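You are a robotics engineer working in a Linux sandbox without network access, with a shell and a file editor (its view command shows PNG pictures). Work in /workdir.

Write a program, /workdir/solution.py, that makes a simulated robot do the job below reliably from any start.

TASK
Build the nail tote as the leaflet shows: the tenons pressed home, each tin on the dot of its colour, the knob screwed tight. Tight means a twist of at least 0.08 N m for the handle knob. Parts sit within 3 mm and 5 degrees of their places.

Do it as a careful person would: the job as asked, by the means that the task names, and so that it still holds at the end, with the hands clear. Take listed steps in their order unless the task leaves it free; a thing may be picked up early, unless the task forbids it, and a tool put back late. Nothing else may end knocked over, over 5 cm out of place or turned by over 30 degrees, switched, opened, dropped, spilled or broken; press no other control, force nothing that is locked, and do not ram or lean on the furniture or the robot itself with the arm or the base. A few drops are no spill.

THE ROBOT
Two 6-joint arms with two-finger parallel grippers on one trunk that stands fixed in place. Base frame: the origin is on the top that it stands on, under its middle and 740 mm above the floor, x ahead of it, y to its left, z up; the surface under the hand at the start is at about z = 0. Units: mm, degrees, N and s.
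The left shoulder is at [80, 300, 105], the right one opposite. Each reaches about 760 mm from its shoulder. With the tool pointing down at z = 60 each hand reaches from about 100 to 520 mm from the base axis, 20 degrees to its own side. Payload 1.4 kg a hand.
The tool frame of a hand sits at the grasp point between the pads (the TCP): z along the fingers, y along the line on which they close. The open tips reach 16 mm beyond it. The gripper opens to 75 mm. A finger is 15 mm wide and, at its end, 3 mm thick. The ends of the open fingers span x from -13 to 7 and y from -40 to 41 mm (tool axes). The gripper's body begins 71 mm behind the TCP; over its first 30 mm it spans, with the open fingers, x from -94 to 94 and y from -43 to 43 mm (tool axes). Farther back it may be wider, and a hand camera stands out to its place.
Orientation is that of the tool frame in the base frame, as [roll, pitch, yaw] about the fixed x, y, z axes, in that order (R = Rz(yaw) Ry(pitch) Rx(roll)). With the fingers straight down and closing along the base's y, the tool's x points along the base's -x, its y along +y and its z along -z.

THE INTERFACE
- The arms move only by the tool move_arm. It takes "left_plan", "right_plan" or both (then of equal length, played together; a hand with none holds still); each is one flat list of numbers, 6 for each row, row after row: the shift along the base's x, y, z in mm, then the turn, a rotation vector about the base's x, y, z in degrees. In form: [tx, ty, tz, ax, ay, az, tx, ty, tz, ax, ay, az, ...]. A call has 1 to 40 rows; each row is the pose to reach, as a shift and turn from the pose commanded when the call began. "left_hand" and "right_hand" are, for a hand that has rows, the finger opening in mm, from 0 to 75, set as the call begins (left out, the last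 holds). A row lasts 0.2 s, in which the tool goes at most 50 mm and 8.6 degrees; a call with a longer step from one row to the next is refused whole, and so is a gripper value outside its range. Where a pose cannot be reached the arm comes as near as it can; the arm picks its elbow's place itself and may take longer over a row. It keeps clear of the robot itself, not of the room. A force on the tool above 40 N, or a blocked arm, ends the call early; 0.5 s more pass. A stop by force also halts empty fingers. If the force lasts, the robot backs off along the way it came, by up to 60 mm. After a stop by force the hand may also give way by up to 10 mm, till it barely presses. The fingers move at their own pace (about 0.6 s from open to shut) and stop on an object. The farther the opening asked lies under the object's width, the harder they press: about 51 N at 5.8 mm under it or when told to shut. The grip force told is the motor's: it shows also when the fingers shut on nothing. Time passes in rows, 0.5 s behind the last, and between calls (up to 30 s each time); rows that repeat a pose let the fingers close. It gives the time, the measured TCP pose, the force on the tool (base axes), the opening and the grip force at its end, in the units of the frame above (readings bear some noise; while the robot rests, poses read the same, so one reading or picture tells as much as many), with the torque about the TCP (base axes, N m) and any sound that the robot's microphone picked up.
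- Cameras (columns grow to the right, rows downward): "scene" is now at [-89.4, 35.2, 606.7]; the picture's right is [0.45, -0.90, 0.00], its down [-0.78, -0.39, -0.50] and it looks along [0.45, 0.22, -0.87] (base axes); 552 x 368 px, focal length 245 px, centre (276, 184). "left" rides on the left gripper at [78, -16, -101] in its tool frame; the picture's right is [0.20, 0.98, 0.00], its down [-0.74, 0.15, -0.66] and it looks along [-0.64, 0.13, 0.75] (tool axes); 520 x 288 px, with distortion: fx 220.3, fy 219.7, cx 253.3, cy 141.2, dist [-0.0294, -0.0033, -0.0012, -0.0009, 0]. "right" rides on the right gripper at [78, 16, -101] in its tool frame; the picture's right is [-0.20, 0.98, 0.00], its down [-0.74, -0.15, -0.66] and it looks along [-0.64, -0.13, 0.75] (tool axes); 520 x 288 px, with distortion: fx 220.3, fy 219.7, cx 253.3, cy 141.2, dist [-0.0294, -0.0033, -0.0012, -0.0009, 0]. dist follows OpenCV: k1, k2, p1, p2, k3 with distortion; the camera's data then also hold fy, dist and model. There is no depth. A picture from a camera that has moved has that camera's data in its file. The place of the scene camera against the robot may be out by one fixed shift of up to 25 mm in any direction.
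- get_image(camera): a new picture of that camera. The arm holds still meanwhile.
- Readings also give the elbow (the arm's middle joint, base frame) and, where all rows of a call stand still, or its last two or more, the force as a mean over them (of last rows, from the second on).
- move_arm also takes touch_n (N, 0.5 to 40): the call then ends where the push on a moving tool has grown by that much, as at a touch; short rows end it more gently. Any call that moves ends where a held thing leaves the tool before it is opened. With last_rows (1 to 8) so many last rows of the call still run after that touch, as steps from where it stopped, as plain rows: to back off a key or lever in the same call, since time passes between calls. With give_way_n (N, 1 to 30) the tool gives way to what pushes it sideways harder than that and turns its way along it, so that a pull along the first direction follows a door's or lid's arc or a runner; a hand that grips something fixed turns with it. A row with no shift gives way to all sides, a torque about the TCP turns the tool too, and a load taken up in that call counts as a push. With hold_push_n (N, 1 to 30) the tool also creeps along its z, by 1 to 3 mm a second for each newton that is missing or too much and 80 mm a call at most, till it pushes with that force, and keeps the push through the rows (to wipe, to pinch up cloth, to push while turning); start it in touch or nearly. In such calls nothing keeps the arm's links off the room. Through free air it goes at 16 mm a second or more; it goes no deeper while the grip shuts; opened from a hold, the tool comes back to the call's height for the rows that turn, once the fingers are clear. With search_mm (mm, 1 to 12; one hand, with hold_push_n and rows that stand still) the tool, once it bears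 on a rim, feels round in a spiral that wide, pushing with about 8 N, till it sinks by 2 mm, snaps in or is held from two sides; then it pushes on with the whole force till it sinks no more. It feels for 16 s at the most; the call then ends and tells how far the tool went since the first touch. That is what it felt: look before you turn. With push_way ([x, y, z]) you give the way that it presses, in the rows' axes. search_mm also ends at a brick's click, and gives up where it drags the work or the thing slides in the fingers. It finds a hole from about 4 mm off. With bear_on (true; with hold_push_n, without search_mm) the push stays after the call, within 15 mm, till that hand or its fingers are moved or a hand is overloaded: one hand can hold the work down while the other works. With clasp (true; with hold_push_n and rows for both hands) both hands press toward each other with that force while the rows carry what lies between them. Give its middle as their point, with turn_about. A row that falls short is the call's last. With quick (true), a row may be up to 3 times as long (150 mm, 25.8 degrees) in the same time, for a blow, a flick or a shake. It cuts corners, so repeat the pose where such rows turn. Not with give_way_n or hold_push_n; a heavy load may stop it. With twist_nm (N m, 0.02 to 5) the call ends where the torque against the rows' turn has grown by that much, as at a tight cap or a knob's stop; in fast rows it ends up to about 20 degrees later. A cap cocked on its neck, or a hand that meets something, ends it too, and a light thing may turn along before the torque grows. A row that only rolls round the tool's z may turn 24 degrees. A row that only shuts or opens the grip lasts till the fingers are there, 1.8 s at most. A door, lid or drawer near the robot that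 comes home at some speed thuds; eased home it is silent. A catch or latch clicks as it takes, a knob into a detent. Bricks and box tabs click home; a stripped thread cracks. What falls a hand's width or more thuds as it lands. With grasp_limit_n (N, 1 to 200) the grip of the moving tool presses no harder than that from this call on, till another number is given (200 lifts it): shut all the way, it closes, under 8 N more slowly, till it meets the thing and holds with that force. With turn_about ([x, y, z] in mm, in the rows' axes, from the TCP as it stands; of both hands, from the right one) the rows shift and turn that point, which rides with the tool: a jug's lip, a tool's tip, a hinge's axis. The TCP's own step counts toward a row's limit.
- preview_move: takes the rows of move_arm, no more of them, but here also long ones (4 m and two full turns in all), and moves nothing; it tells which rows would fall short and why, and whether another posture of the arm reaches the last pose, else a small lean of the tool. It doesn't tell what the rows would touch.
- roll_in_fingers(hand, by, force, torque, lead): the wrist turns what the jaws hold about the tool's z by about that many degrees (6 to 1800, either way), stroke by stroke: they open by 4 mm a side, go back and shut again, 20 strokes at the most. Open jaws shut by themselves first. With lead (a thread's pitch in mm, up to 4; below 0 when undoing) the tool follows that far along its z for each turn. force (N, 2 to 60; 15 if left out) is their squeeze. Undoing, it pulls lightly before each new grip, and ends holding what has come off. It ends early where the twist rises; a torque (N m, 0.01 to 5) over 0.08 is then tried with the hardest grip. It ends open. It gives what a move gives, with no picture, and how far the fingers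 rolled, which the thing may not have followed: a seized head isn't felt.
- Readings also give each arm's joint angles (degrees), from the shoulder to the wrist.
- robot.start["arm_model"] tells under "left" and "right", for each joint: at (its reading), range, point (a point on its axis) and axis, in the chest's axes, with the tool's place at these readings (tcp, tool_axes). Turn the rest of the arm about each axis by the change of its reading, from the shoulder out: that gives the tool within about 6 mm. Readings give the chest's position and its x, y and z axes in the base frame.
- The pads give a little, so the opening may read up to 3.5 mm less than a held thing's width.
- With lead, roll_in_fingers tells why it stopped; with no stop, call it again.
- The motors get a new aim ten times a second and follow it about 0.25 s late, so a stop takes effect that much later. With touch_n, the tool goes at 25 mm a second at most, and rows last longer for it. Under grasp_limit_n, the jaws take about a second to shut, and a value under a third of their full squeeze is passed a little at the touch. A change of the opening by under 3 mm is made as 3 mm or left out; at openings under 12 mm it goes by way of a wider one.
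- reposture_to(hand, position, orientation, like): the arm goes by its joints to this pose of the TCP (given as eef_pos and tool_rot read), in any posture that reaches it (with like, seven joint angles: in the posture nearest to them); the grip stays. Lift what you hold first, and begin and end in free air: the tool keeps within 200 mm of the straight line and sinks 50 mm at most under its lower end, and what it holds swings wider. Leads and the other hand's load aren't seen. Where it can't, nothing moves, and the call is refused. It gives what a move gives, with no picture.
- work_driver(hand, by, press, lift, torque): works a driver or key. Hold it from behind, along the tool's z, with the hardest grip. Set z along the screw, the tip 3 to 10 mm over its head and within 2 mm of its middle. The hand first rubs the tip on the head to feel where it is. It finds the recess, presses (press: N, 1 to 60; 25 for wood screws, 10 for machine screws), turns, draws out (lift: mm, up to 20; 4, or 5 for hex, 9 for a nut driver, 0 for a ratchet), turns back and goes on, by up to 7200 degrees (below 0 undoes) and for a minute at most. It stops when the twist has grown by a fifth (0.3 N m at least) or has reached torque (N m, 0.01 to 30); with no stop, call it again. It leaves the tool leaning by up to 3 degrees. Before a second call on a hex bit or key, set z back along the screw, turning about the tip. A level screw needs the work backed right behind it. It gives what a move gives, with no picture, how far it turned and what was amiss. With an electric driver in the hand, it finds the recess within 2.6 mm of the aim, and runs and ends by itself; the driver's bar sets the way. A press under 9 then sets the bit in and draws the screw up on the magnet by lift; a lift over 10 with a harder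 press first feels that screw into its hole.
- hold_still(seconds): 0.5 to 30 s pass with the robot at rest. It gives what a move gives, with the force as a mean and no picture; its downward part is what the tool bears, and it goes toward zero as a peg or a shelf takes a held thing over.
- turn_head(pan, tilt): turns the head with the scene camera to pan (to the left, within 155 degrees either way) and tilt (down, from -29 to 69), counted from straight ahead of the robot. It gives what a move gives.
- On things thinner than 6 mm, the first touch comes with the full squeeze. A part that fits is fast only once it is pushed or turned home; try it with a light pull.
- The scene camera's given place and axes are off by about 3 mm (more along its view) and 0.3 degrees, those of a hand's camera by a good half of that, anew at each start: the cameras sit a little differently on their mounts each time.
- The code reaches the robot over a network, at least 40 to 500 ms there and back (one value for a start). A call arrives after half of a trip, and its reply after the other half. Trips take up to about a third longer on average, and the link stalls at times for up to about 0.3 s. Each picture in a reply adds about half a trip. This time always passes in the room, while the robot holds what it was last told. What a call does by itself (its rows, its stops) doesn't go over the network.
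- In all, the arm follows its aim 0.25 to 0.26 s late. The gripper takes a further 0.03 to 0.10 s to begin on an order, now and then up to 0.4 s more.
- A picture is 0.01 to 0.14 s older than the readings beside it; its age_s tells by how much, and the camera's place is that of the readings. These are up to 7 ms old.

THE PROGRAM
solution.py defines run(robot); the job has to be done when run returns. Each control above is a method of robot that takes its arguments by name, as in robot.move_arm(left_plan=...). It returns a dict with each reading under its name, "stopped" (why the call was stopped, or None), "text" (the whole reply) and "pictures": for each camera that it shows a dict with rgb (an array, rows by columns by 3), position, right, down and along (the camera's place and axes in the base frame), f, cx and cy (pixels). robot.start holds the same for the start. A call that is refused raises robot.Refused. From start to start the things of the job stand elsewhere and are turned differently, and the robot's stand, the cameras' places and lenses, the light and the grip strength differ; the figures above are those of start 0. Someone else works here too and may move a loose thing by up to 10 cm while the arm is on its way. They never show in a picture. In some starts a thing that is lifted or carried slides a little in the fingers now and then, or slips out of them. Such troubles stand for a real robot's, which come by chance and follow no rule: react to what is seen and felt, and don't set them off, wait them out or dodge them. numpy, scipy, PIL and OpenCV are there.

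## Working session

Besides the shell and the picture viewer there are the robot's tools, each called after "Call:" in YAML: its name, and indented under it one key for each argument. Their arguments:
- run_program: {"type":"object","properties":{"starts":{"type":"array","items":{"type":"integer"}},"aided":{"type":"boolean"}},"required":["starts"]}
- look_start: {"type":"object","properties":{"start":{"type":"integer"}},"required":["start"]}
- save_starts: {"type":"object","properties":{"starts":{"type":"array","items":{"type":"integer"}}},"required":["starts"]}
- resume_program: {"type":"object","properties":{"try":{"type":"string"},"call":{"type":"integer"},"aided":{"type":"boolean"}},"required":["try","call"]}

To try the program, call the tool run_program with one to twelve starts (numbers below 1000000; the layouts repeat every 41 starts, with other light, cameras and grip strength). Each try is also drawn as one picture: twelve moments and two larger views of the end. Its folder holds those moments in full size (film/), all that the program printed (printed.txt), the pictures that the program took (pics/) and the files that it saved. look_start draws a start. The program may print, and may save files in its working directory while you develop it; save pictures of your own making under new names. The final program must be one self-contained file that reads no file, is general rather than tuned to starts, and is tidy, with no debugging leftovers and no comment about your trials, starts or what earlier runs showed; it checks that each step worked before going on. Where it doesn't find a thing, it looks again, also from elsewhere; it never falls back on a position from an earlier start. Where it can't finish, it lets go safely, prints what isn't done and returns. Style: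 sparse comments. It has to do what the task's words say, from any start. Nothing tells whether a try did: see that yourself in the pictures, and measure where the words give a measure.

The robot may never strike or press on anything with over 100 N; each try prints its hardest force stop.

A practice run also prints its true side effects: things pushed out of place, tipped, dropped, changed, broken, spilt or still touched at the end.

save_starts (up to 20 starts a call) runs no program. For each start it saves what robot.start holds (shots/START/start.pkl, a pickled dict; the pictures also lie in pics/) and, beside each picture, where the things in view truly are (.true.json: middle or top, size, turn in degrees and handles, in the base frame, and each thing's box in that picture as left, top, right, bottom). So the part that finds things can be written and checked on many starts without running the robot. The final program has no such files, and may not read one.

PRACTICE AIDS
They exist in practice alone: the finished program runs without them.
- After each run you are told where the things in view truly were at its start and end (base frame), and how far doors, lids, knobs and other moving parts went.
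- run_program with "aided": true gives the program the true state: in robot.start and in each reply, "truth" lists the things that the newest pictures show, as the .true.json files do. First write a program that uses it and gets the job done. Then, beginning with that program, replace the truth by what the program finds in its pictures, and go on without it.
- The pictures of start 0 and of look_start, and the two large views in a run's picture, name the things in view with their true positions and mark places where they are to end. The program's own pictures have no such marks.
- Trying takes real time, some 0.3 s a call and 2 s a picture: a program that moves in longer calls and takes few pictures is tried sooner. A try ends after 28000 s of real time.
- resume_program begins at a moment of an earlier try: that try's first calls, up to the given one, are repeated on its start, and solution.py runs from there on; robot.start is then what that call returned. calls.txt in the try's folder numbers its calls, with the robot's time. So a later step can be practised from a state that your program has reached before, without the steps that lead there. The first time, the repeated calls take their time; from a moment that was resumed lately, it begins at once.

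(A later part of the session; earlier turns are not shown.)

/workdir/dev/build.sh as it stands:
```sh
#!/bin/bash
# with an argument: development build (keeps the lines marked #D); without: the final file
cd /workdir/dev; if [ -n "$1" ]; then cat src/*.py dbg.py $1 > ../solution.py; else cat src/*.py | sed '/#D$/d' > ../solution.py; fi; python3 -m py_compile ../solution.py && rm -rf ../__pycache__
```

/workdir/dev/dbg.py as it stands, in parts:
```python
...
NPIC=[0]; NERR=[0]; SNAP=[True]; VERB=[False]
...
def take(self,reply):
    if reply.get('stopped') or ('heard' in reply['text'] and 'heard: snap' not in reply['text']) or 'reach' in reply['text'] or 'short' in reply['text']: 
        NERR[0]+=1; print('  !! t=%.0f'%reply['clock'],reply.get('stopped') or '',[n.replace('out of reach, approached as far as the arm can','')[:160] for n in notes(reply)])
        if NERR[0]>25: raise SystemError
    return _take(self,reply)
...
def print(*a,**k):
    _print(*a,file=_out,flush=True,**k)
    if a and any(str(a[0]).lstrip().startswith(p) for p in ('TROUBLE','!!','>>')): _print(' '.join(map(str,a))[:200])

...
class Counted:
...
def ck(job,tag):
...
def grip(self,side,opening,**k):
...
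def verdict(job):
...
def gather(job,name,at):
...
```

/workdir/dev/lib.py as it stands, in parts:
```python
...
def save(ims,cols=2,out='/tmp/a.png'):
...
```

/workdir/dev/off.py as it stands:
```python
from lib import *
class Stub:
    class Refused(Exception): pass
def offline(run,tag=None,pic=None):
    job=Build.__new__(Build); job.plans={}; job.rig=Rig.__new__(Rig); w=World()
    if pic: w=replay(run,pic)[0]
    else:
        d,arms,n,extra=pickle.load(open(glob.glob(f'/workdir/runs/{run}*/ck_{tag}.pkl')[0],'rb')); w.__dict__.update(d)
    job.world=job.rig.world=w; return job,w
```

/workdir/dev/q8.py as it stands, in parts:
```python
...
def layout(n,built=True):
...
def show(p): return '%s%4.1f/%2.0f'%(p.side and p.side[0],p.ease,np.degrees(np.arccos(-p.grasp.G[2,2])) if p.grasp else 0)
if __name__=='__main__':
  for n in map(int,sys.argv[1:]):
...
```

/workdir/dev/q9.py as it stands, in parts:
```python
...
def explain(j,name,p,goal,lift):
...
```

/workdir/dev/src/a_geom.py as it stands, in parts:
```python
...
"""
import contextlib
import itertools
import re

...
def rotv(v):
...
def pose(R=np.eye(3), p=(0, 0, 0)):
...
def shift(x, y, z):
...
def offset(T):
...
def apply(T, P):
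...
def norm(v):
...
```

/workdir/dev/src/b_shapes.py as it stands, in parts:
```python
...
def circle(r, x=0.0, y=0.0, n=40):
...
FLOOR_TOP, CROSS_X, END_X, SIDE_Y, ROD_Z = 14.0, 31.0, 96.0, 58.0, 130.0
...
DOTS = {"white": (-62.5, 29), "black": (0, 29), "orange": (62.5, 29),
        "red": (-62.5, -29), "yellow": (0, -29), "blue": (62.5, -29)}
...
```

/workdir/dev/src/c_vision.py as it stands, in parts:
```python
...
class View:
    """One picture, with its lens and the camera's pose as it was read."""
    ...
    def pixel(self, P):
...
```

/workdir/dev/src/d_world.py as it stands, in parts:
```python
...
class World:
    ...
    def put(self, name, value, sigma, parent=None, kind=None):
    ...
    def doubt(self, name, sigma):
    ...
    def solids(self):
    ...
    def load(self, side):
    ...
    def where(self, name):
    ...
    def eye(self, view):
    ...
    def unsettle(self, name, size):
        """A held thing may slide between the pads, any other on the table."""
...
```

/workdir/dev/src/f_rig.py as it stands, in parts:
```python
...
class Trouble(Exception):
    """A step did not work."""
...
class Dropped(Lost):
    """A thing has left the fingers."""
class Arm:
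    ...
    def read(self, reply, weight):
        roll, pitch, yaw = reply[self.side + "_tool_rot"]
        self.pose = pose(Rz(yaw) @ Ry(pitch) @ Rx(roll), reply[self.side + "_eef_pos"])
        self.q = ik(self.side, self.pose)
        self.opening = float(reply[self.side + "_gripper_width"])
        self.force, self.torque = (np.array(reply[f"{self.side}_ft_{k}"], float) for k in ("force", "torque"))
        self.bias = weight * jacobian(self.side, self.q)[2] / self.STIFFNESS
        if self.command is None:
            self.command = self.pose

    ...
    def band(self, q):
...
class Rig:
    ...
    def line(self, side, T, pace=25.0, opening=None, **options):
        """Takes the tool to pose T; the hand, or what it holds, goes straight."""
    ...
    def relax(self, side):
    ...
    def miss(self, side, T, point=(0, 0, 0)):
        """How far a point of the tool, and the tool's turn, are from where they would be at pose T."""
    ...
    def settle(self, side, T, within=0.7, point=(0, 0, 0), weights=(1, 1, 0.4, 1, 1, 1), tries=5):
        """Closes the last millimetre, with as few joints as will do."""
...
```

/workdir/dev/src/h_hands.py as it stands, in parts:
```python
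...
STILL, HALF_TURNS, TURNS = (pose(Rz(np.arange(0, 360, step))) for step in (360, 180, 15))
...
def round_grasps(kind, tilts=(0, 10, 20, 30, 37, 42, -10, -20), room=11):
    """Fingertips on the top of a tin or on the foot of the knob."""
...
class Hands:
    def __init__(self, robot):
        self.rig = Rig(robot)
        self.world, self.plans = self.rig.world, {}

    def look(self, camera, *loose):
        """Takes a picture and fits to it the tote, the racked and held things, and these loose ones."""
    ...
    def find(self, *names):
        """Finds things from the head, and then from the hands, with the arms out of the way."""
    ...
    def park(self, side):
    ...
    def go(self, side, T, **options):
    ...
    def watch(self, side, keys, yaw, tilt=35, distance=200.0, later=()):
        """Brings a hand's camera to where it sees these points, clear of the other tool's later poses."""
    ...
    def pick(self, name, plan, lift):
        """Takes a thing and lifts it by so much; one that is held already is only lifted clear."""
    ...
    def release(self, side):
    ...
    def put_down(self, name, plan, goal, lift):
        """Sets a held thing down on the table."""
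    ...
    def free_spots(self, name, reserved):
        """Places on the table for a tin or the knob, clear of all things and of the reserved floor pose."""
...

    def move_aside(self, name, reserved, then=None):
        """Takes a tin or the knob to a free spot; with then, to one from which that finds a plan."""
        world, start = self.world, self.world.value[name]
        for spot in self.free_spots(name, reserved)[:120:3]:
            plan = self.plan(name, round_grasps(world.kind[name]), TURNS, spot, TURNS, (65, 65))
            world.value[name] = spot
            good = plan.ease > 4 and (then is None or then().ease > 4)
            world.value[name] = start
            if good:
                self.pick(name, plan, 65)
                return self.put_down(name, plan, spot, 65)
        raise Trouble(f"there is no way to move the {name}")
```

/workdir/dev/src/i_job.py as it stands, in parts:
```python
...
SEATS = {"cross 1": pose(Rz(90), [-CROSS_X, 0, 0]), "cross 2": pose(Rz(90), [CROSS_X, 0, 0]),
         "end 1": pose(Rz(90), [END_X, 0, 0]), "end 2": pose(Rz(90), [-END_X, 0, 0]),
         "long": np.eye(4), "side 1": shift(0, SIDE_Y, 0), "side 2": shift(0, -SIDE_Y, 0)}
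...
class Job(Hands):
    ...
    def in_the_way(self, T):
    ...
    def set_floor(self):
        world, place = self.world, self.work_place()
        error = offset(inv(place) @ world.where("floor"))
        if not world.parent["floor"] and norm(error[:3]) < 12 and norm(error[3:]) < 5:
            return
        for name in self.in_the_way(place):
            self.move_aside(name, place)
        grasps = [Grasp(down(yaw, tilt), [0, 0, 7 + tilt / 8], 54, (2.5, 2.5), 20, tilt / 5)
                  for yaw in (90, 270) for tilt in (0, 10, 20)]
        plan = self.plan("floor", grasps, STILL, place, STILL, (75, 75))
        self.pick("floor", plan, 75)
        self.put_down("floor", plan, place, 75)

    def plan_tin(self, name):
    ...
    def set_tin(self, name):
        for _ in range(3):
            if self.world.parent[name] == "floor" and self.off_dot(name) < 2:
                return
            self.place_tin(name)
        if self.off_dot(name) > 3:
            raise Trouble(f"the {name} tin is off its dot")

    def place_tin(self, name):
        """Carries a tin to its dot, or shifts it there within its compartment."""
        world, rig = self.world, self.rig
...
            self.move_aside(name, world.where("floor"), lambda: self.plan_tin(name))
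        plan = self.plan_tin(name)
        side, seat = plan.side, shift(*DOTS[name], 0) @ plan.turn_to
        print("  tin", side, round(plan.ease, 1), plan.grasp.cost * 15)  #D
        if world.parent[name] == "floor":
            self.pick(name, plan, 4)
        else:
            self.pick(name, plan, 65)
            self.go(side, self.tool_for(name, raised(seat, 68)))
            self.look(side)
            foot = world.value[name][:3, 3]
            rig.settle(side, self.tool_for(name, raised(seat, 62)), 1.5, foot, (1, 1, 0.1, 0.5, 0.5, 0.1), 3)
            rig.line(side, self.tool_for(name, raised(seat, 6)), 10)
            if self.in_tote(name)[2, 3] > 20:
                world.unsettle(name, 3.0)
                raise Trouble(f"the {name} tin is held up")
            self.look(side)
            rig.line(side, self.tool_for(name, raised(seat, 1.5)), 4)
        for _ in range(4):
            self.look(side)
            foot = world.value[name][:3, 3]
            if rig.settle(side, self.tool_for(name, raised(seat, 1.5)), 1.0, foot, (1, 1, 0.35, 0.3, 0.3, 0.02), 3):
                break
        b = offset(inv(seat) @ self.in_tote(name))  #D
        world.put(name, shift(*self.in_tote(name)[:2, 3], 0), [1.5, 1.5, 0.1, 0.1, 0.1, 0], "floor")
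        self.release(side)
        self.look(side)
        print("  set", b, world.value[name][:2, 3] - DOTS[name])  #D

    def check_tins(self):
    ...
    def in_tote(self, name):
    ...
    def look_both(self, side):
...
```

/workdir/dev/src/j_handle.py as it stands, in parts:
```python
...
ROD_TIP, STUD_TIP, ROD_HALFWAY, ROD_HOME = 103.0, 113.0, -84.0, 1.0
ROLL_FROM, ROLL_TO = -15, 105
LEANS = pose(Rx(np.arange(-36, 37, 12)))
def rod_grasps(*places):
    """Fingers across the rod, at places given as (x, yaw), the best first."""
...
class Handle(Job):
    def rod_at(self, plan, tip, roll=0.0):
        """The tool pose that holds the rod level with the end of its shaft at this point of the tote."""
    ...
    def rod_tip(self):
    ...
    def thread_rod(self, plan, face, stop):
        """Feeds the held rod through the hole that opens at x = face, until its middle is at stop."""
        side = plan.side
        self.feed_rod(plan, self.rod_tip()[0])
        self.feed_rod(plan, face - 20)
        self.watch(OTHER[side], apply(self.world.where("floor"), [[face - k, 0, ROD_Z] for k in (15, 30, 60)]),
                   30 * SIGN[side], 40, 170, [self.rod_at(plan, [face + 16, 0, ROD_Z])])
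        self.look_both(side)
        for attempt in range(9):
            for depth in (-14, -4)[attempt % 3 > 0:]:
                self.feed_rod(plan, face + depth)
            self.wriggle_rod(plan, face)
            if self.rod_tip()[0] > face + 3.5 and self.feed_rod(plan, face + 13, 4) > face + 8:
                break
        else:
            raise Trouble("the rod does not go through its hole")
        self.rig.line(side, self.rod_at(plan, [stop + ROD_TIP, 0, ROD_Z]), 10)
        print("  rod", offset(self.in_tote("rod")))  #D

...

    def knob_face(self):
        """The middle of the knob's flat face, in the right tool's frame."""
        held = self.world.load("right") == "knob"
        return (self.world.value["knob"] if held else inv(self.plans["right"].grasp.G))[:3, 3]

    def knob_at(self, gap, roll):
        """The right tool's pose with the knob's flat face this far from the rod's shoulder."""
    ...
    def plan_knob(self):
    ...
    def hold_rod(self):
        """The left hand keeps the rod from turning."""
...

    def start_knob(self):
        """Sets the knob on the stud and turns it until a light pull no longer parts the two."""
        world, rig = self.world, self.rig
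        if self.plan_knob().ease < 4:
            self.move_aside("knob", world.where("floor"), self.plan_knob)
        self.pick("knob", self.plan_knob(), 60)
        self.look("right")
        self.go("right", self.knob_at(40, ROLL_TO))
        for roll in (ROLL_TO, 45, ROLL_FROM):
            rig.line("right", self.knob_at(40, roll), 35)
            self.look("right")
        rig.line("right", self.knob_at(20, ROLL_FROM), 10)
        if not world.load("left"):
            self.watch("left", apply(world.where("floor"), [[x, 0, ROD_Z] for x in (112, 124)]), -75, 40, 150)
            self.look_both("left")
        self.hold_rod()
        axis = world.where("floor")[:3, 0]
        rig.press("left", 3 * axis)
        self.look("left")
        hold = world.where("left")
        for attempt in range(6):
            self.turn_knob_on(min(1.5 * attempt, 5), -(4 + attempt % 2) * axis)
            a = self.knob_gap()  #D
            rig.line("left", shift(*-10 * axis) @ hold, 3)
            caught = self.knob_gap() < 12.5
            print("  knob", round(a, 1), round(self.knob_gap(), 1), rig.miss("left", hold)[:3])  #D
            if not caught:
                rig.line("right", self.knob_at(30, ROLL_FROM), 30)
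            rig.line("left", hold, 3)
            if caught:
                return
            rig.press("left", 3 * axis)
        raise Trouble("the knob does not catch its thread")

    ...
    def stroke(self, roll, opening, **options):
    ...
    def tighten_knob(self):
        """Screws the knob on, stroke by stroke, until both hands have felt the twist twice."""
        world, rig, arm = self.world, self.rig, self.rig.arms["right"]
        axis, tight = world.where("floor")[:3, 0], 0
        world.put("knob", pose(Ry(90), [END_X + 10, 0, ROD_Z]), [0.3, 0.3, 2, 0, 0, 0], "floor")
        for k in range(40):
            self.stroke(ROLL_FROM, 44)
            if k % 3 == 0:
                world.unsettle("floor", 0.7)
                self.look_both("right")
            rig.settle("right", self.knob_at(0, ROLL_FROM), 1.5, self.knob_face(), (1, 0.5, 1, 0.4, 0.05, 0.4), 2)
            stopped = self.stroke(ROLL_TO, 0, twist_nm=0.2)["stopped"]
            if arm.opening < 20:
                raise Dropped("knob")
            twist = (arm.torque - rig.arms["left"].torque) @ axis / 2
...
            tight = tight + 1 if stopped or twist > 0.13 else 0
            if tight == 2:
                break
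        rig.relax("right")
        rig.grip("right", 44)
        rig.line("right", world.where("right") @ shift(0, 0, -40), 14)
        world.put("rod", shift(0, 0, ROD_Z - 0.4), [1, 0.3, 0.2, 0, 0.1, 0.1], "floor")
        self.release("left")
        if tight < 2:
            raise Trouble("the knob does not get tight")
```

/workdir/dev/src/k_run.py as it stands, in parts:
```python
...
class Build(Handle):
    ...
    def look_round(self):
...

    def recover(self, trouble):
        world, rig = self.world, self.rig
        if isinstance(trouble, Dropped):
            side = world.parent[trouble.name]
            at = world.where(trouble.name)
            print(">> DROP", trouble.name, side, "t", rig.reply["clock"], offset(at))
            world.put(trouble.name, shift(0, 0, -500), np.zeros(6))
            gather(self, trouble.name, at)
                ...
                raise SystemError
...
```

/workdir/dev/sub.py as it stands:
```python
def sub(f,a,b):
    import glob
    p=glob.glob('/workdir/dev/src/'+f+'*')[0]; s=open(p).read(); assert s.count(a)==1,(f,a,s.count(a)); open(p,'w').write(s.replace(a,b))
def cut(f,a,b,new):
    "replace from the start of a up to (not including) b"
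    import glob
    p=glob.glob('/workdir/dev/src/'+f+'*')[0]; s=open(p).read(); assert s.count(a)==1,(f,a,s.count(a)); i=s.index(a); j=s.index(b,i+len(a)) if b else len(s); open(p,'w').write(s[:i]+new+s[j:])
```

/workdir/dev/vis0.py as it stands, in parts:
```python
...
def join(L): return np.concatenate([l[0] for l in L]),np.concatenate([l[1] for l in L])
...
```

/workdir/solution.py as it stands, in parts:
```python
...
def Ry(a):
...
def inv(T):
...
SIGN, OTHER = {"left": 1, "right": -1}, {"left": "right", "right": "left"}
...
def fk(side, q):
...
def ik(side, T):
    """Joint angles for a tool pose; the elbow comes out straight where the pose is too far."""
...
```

```bash
cd /workdir/dev; python3 - <<'E'
from sub import *
cut('j_','''        self.rig.line(side, self.rod_at(plan, [stop + ROD_TIP''','''    def knob_face''','''        for _ in range(3):
            self.rig.line(side, self.rod_at(plan, [stop + ROD_TIP, 0, ROD_Z]), 10)
            self.world.doubt("floor", [3, 0.7, 0, 0, 0, 0.3])
            self.world.unsettle("rod", 0.7)
            self.look_both(side)
            print("  rod", offset(self.in_tote("rod")))  #D
            if self.in_tote("rod")[0, 3] > stop - 5:
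                return
        raise Trouble("the rod sticks in its hole")

    def plan_rod(self, places, x, lift):
        goal = self.world.where("floor") @ shift(x, 0, ROD_Z)
        return self.plan("rod", rod_grasps(*places), LEANS, goal, LEANS, (lift, 0), ("left",))

    def in_line(self, name):
        """Whether the rod or the knob is at the handle's line."""
        x, y, z = self.rod_tip() if name == "rod" else self.in_tote(name)[:3, 3]
        return abs(x) < END_X + 45 and np.hypot(y, z - ROD_Z) < 15

    def start_rod(self):
        """Feeds the rod through the first end, as far as the hand can follow it."""
        world = self.world

        def planner():
            return self.plan_rod([(-36, 180), (-25, 180)], ROD_HALFWAY, 40)

        if world.parent["rod"] not in SIGN:
            self.make_handy("rod", planner)
        plan = planner()
        if not self.in_line("rod"):
            self.pick("rod", plan, 40)
            self.go(plan.side, self.rod_at(plan, [-END_X - 36, 0, ROD_Z]))
        self.thread_rod(plan, -END_X - 6, ROD_HALFWAY)
        self.leave_rod()

    def leave_rod(self):
        x = self.in_tote("rod")[0, 3]
        if x < -15:
            self.world.put("rod", pose(Ry(2), [x, 0, ROD_Z]), [2, 1, 1, 0, 2.5, 2], "floor")
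        else:
            self.world.put("rod", shift(x, 0, ROD_Z - 0.4), [2, 0.3, 0.2, 0, 0.1, 0.1], "floor")
        self.release("left")

    def fit_rod(self):
        if not self.in_line("rod") or self.world.load("left") and self.plans["left"].grasp.G[0, 3] < 0:
            self.start_rod()
        plan = self.plan_rod([(30, 0), (30, 180), (15, 0)], ROD_HOME, 0)
        self.take("rod", plan)
        self.thread_rod(plan, END_X - 6, ROD_HOME + 2)
        self.leave_rod()

''')
cut('j_','''    def start_knob(self):''','''        self.hold_rod()
''','''    def fit_knob(self):
        if self.world.parent["knob"] != "floor":
            self.start_knob()
        self.tighten_knob()

    def start_knob(self):
        """Sets the knob on the stud and turns it until a light pull no longer parts the two."""
        world, rig = self.world, self.rig
        if not world.parent["knob"]:
            self.make_handy("knob", self.plan_knob)
        if not self.in_line("knob"):
            self.pick("knob", self.plan_knob(), 60)
            self.look("right")
            self.go("right", self.knob_at(40, ROLL_TO))
            for roll in (ROLL_TO, 45, ROLL_FROM):
                rig.line("right", self.knob_at(40, roll), 35)
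                self.look("right")
        rig.line("right", self.knob_at(20, ROLL_FROM), 10)
        if not world.load("left"):
            self.watch("left", apply(world.where("floor"), [[x, 0, ROD_Z] for x in (112, 124)]), -75, 40, 150)
            self.look_both("left")
''')
sub('j_','''            if caught:
                return
''','''            if caught:
                return world.put("knob", pose(Ry(90), [END_X + 10, 0, ROD_Z]), [0.3, 0.3, 2, 0, 0, 0], "floor")
''')
cut('j_','''        """Screws the knob on, stroke''',None,'''        """Screws the knob on, stroke by stroke, until it has held against the twist three times running."""
        world, rig, arm = self.world, self.rig, self.rig.arms["right"]
        axis, tight = world.where("floor")[:3, 0], 0
        self.hold_rod()
        if norm(rig.miss("right", self.knob_at(0, 0), self.knob_face())[:3]) > 20:
            self.go("right", self.knob_at(40, ROLL_FROM), opening=44)
            self.look("right")
            rig.line("right", self.knob_at(0, ROLL_FROM), 8)
        for k in range(40):
            self.stroke(ROLL_FROM, 44)
            if k % 3 == 0:
                world.unsettle("floor", 0.7)
                self.look_both("right")
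            rig.settle("right", self.knob_at(0, ROLL_FROM), 1.5, self.knob_face(), (1, 0.5, 1, 0.4, 0.05, 0.4), 2)
            stopped = self.stroke(ROLL_TO, 0, twist_nm=0.2)["stopped"]
            if arm.opening < 20:
                raise Dropped("knob")
            twist = (arm.torque - rig.arms["left"].torque) @ axis / 2
            print("  stroke", k, round(twist, 2), bool(stopped), arm.opening)  #D
            tight = tight + 1 if stopped or twist > 0.13 else 0
            if tight == 3:
                break
        else:
            raise Trouble("the knob does not get tight")
        self.leave_knob()
        self.leave_rod()

    def leave_knob(self):
        self.rig.relax("right")
        self.rig.grip("right", 44)
        self.rig.line("right", self.world.where("right") @ shift(0, 0, -40), 14)


''')
sub('i_','''        if not world.parent[name] and self.plan_tin(name).ease < 4:
            self.move_aside(name, world.where("floor"), lambda: self.plan_tin(name))
''','''        if not world.parent[name]:
            self.make_handy(name, lambda: self.plan_tin(name))
''')
sub('i_','''            self.move_aside(name, place)
''','''            if not self.move_aside(name, place):
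                raise Trouble(f"the {name} is in the floor's way")
''')
cut('h_','''    def move_aside(self''',None,'''    def move_aside(self, name, reserved, planner=None):
        """Takes a tin or the knob to a free spot; with a planner, to one from which that finds a good plan."""
        world, start, parent = self.world, self.world.value[name], self.world.parent[name]
        for spot in self.free_spots(name, reserved)[:120:3]:
            plan = self.plan(name, round_grasps(world.kind[name]), TURNS, spot, TURNS, (65, 65))
            world.value[name], world.parent[name] = spot, None
            good = plan.ease > 2 and (planner is None or planner().ease > 8)
            world.value[name], world.parent[name] = start, parent
            if good:
                self.pick(name, plan, 65)
                self.put_down(name, plan, spot, 65)
                return True
        return False

    def make_handy(self, name, planner):
        """Where no hand can well take a thing to its goal, puts it somewhere better first."""
        if planner().ease < 6 and name != "rod":
            self.move_aside(name, self.world.where("floor"), planner)


''')
sub('i_','''        for name in self.in_the_way(place):''','''        for name in [world.load(side) for side in SIGN if world.load(side) not in (None, "floor")] + self.in_the_way(place):''')
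cut('k_','''    def recover(self, trouble):''','''VIEWS = ''','''    def mislay(self, trouble):
        """Takes note that a thing is not where it was thought to be."""
        world, name = self.world, trouble.name
        self.missing[name] = world.where(name)
        if isinstance(trouble, Dropped):
            print(">> DROP", name, world.parent[name], "t", self.rig.reply["clock"], offset(world.where(name)))  #D
            world.put(name, shift(0, 0, -500), np.zeros(6))
            gather(self, name, self.missing[name])  #D
            if name not in ("floor", "knob", *DOTS):  #D
                raise SystemError  #D

    def recover(self):
        world, rig = self.world, self.rig
        for side in SIGN:
            if not world.load(side):
                if side == "right" and world.parent.get("knob") == "floor" and rig.arms[side].opening < 50:
                    self.leave_knob()
                elif rig.reply[side + "_grip_force"] > 20 and rig.arms[side].opening > 3:
                    self.release(side)
                self.park(side)
        self.look("scene")
        for name in list(self.missing):
            self.find(name)
            del self.missing[name]

    def steps(self):
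        yield "finding the parts", self.get_bearings
        yield "floor", self.set_floor
        for name in SEATS:
            yield name, functools.partial(self.fit_panel, name)
        for name in DOTS:
            yield name + " tin", functools.partial(self.set_tin, name)
        yield "tins on their dots", self.check_tins
        yield "rod", self.fit_rod
        yield "knob", self.fit_knob

    def attempt(self, step):
        for tried in range(6):
            try:
                if tried:
                    self.recover()
                return step()
            except (Trouble, self.rig.robot.Refused) as trouble:
                print("  TROUBLE", str(trouble)[:70], NPIC[0], [(t.name, t.lineno) for t in traceback.extract_tb(trouble.__traceback__)][1:5])  #D
                if tried == 5:
                    raise
                if isinstance(trouble, Lost):
                    self.mislay(trouble)


''')
sub('h_','self.world, self.plans = self.rig.world, {}','self.world, self.plans, self.missing, self.snaps = self.rig.world, {}, {}, 0')
sub('a_','import contextlib\n','import contextlib\nimport functools\n')
E
cat > ex19.py <<'E'
@guarded
def run(robot):
    job=Build(Counted(robot)); w=job.world
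    try:
        for tag,step in job.steps():
            ck(job,tag); job.attempt(step)
        job.park('left'); job.park('right'); ck(job,'done'); print('>> DONE',job.rig.reply['clock'])
    finally:
        verdict(job)
E
python3 - <<'E'
s=open('/workdir/dev/dbg.py').read()
s=s.replace("""    if a and any(str(a[0]).lstrip().startswith(p) for p in ('TROUBLE','!!','>>')): _print(' '.join(map(str,a))[:200])""","""    if a and any(str(a[0]).lstrip().startswith(p) for p in ('TROUBLE','>>')): _print(' '.join(map(str,a))[:150 if '>>' in a[0] else 70])""")
s=s.replace("if NERR[0]>25","if NERR[0]>40")
open('/workdir/dev/dbg.py','w').write(s)
E
./build.sh ex19.py; cat fake.py | head -50; cat rep.sh
```

```text
import sys,pickle,numpy as np
sys.path.insert(0,'/workdir')
import solution as S
from scipy.spatial.transform import Rotation as Rot
class R:
    def __init__(s,n): s.start=pickle.load(open(f'/workdir/shots/{n}/start.pkl','rb')); s.start['truth']=[]; s.d=dict(s.start)
    def move_arm(s,**kw):
        d=dict(s.d)
        for n in ('left','right'):
            if n+'_plan' in kw:
                r=np.array(kw[n+'_plan']).reshape(-1,6); assert len(r)<=40
                d[n+'_eef_pos']=list(np.array(d[n+'_eef_pos'])+r[-1,:3])
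                d[n+'_tool_rot']=list(Rot.from_matrix(S.rotv(r[-1,3:])@S.rpy(d[n+'_tool_rot'])).as_euler('xyz',degrees=True))
        s.d=d; return d
    def __getattr__(s,k): return lambda *a,**kw: s.d
S.run(R(int(sys.argv[1])))
#!/bin/bash
# rep.sh [n lines]: printed.txt of the newest run number
cd /workdir/runs; L=$(ls | sed 's/_.*//' | sort -n | tail -1); for d in ${L}_*; do echo "#### $d"; grep -v "^  see" $d/log.txt | tail -n ${1:-60} | cut -c1-${2:-150}; done
```

```bash
cd /workdir/dev; cat > dry.py <<'E'
"""ideal robot, no vision: checks the flow and the planning"""
import q8,lib,sys,traceback
from q8 import *
from scipy.spatial.transform import Rotation as Rot
LOG=[]
lib.print=lambda *a,**k: LOG.append(' '.join(map(str,a))); lib.NPIC=[0]; lib.traceback=traceback; lib.gather=lambda *a: None
class Ideal:
    class Refused(Exception): pass
    def __init__(s,job,start):
        s.job=job; s.start=start; s.d=dict(start,stopped=None,text=''); s.cmd={k:job.rig.arms[k].pose for k in SIGN}; s.q={k:job.rig.arms[k].q for k in SIGN}; s.rows=0
    def move_arm(s,**kw):
        d=dict(s.d,text='snap' if sys._getframe(2).f_code.co_name=='press' else '',stopped='the torque grew' if 'twist_nm' in kw else None)
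        for n in SIGN:
            if n+'_plan' in kw:
                rows=np.array(kw[n+'_plan']).reshape(-1,6); assert len(rows)<=40; arm=s.job.rig.arms[n]
                st=np.diff(np.r_[np.zeros((1,6)),rows][:,:3],axis=0); assert norm(st).max()<=50
                for r in rows:
                    T=pose(rotv(r[3:])@s.cmd[n][:3,:3],s.cmd[n][:3,3]+r[:3]); a=ik(n,T)-arm.bias; b=arm.band(s.q[n])/arm.friction; s.q[n]=np.clip(s.q[n],a-b,a+b)
                s.cmd[n]=T; T=fk(n,s.q[n]); d['clock']+=.2*len(rows)+.7
                d[n+'_eef_pos']=list(T[:3,3]); d[n+'_tool_rot']=list(Rot.from_matrix(T[:3,:3]).as_euler('xyz',degrees=True))
                if n+'_hand' in kw: d[n+'_gripper_width']=kw[n+'_hand'] or s.job.plans[n].grasp.width-1; d[n+'_grip_force']=0 if kw[n+'_hand'] else 50
        s.d=d; return d
    def reposture_to(s,hand,**k): s.cmd[hand]=fk(hand,s.q[hand]); return dict(s.d,stopped=None,text='')
    def preview_move(s,**k): LOG.append('preview'); return dict(text='')
    def turn_head(s,**k): return s.d
def dry(n):
    j,w=layout(n,False); j.rig.robot=Ideal(j,j.rig.robot.start); j.view=None
    j.look=lambda cam,*loose: {k:1 for k in loose}
    return j,w
class S:
    def __init__(s,*a): pass
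    def shows(s,n): return True
lib.Survey=S
Build.knob_gap=lambda s: 8
if __name__=='__main__':
  for n in map(int,sys.argv[1:]):
    j,w=dry(n); LOG.clear(); t0=time.time()
    try:
        j.park('left'); j.park('right'); j.look_round()
        for tag,step in list(j.steps())[1:]:
            LOG.append('== '+tag); j.attempt(step)
        j.park('left'); j.park('right')
    except Exception as e: print('   FAIL',tag,repr(e),[(t.name,t.lineno) for t in traceback.extract_tb(e.__traceback__)][-5:])
    print(n,'t=%.0f cpu %.0f'%(j.rig.reply['clock'],time.time()-t0),'picks',sum('pick' in l for l in LOG),'previews',LOG.count('preview'),*[l[:200] for l in LOG if 'TROUBLE' in l],flush=True)
E
python3 dry.py 0 1
```

```text
0 t=842 cpu 12 picks 20 previews 53
1 t=863 cpu 13 picks 21 previews 24
```

```bash
cd /workdir/dev; (python3 dry.py $(seq 2 15) > /tmp/d1.txt 2>&1 & python3 dry.py $(seq 16 29) > /tmp/d2.txt 2>&1; wait); cat /tmp/d1.txt /tmp/d2.txt | cut -c1-420
```

```text
2 t=868 cpu 12 picks 21 previews 41
3 t=769 cpu 11 picks 18 previews 32
4 t=820 cpu 10 picks 19 previews 16
5 t=777 cpu 13 picks 18 previews 37
6 t=805 cpu 15 picks 20 previews 22
7 t=819 cpu 13 picks 20 previews 33
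8 t=786 cpu 12 picks 19 previews 15
9 t=838 cpu 11 picks 20 previews 43
10 t=815 cpu 12 picks 20 previews 28
11 t=866 cpu 13 picks 22 previews 24
12 t=854 cpu 12 picks 21 previews 27
13 t=774 cpu 11 picks 18 previews 15
14 t=802 cpu 13 picks 19 previews 35
15 t=916 cpu 13 picks 22 previews 20
16 t=816 cpu 11 picks 20 previews 44
17 t=807 cpu 12 picks 20 previews 39
18 t=828 cpu 12 picks 20 previews 23
19 t=799 cpu 14 picks 18 previews 23
   FAIL yellow tin Blocked('no hand can get at the yellow') [('attempt', 2051), ('set_tin', 1555), ('place_tin', 1570), ('pick', 1444), ('take', 1406)]
20 t=554 cpu 21 picks 20 previews 20   TROUBLE no hand can get at the yellow 0 [('set_tin', 1555), ('place_tin', 1570), ('pick', 1444), ('take', 1406)]   TROUBLE no hand can get at the yellow 0 [('set_tin', 1555), ('place_tin', 1570), ('pick', 1444), ('take', 1406)]   TROUBLE no hand can get at the yellow 0 [('set_tin', 1555), ('place_tin', 1570), ('pick', 1444), ('take', 1406)]   TROUBLE no hand can get at the yello
21 t=772 cpu 11 picks 18 previews 17
22 t=828 cpu 15 picks 19 previews 26
23 t=862 cpu 13 picks 22 previews 24
24 t=789 cpu 11 picks 19 previews 28
25 t=872 cpu 14 picks 21 previews 41
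26 t=814 cpu 12 picks 20 previews 16
27 t=850 cpu 12 picks 20 previews 23
28 t=808 cpu 13 picks 19 previews 31
29 t=813 cpu 12 picks 20 previews 31
```

```bash
cd /workdir/dev; cat > q10.py <<'E'
from q9 import *
j,w=layout(20,False); print({k:w.where(k)[:2,3] for k in (*DOTS,'knob','floor')})
j,w=layout(20); print({k:w.where(k)[:2,3] for k in (*DOTS,'knob','floor')})
for k in SEATS: w.put(k,SEATS[k],[1]*6,'floor')
for k in list(DOTS)[:4]: w.put(k,shift(*DOTS[k],0),[1]*6,'floor')
sp=j.free_spots('yellow',w.where('floor'))[0]
p=j.plan('yellow',round_grasps('tin'),TURNS,sp,TURNS,(65,65)); explain(j,'yellow',p,sp,(65,65))
E
python3 q10.py
```

```text
{'white': array([ 413., -151.]), 'black': array([ 55., 111.]), 'orange': array([   4., -119.]), 'red': array([194., -40.]), 'yellow': array([ 591., -152.]), 'blue': array([317., -49.]), 'knob': array([ 215., -217.]), 'floor': array([262., 134.])}
{'white': array([ 413., -151.]), 'black': array([ 55., 111.]), 'orange': array([   4., -119.]), 'red': array([ 300., -160.]), 'yellow': array([ 591., -152.]), 'blue': array([ 140., -140.]), 'knob': array([ 215., -217.]), 'floor': array([250.,  70.])}
yellow r-1.7/42 [ -7.14   0.    58.4    0.   138.     0.  ]
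     slack 15.5 robot 104.2 table 124.3 board -1.7 limb11 board 3.1 [-66.92  42.73 -53.    11.73]
     slack 14.2 robot 103.3 table 184.3 board -8.4 limb11 board 19.6 [-66.92  42.73 -53.    11.73]
     slack 8.5 robot 104.9 table 254.3 board 6.9 limb11 board 18.5 [-66.92  42.73 -53.    11.73]
     slack 24.0 robot 74.5 table 124.3 knob 37.2 [  80.   16. -104.   20.] blue 49.3 [  80.   16. -104.   20.]
     slack 21.7 robot 63.5 table 184.3 blue 57.2 [  80.   16. -104.   20.] knob 67.1 [  80.   16. -104.   20.]
     slack 24.0 robot 80.0 table 254.3 blue 77.0 [  80.   16. -104.   20.] knob 89.2 [  80.   16. -104.   20.]
```

```bash
cd /workdir/dev; cat > q11.py <<'E'
from q8 import *
ims=[]
for n in map(int,sys.argv[1:]):
    j,w=layout(n,False); v=View('scene',j.rig.robot.start['pictures']['scene']); im=cv2.resize(v.rgb,None,fx=1.45,fy=1.45,interpolation=cv2.INTER_CUBIC)
    for name,s,T in w.solids():
        if name in ('board','other kit'):
            P=apply(inv(w.eye(v))@T,s.points); P=P[P[:,2]>50]
            for u in v.pixel(P): cv2.circle(im,tuple(int(a) for a in (u+.5)*1.45),0,(0,255,255),-1)
    ims.append(im)
save(ims)
E
python3 q11.py 20 4
```

```text
(no output)
```

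View /tmp/a.png

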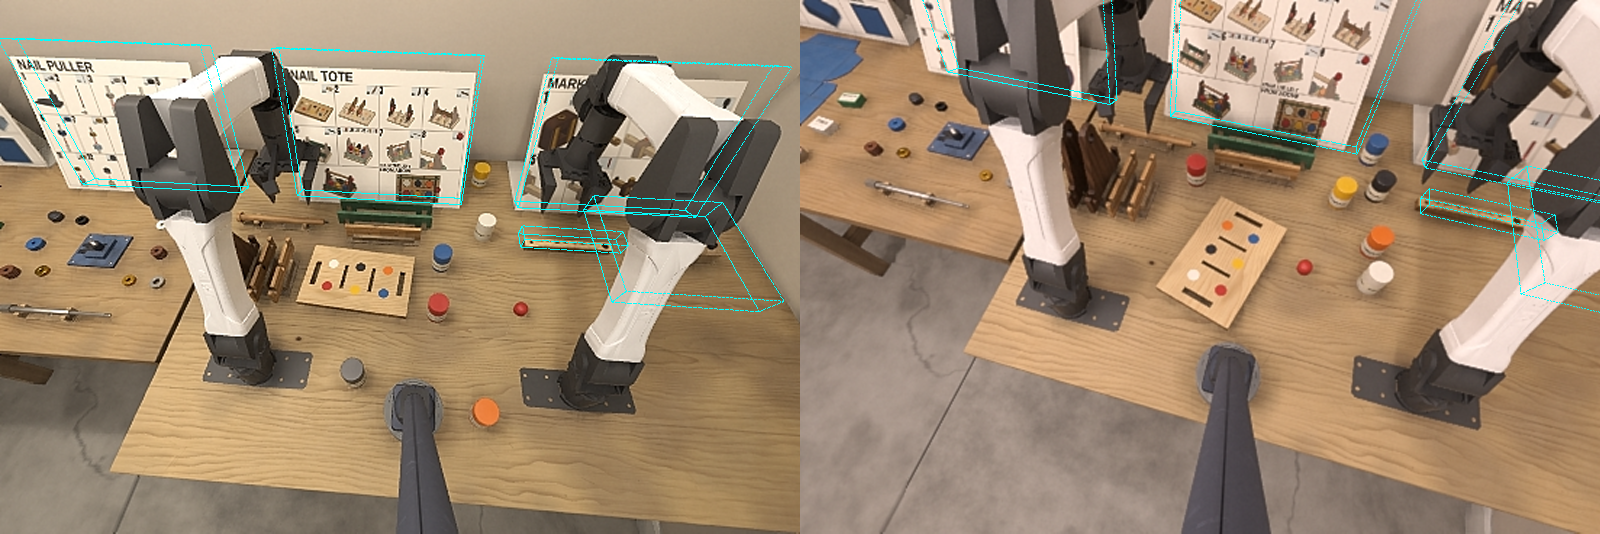

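```bash
cd /workdir/dev; python3 - <<'E'
from sub import *
sub('h_','plan = self.plan(name, round_grasps(world.kind[name]), TURNS, spot','plan = self.plan(name, round_grasps(world.kind[name], (0, 15, 30, 42, 50, 58, -15, -30)), TURNS, spot')
E
python3 dry.py 20 | cut -c1-300; ./build.sh ex19.py
```

```text
20 t=831 cpu 13 picks 21 previews 31
```

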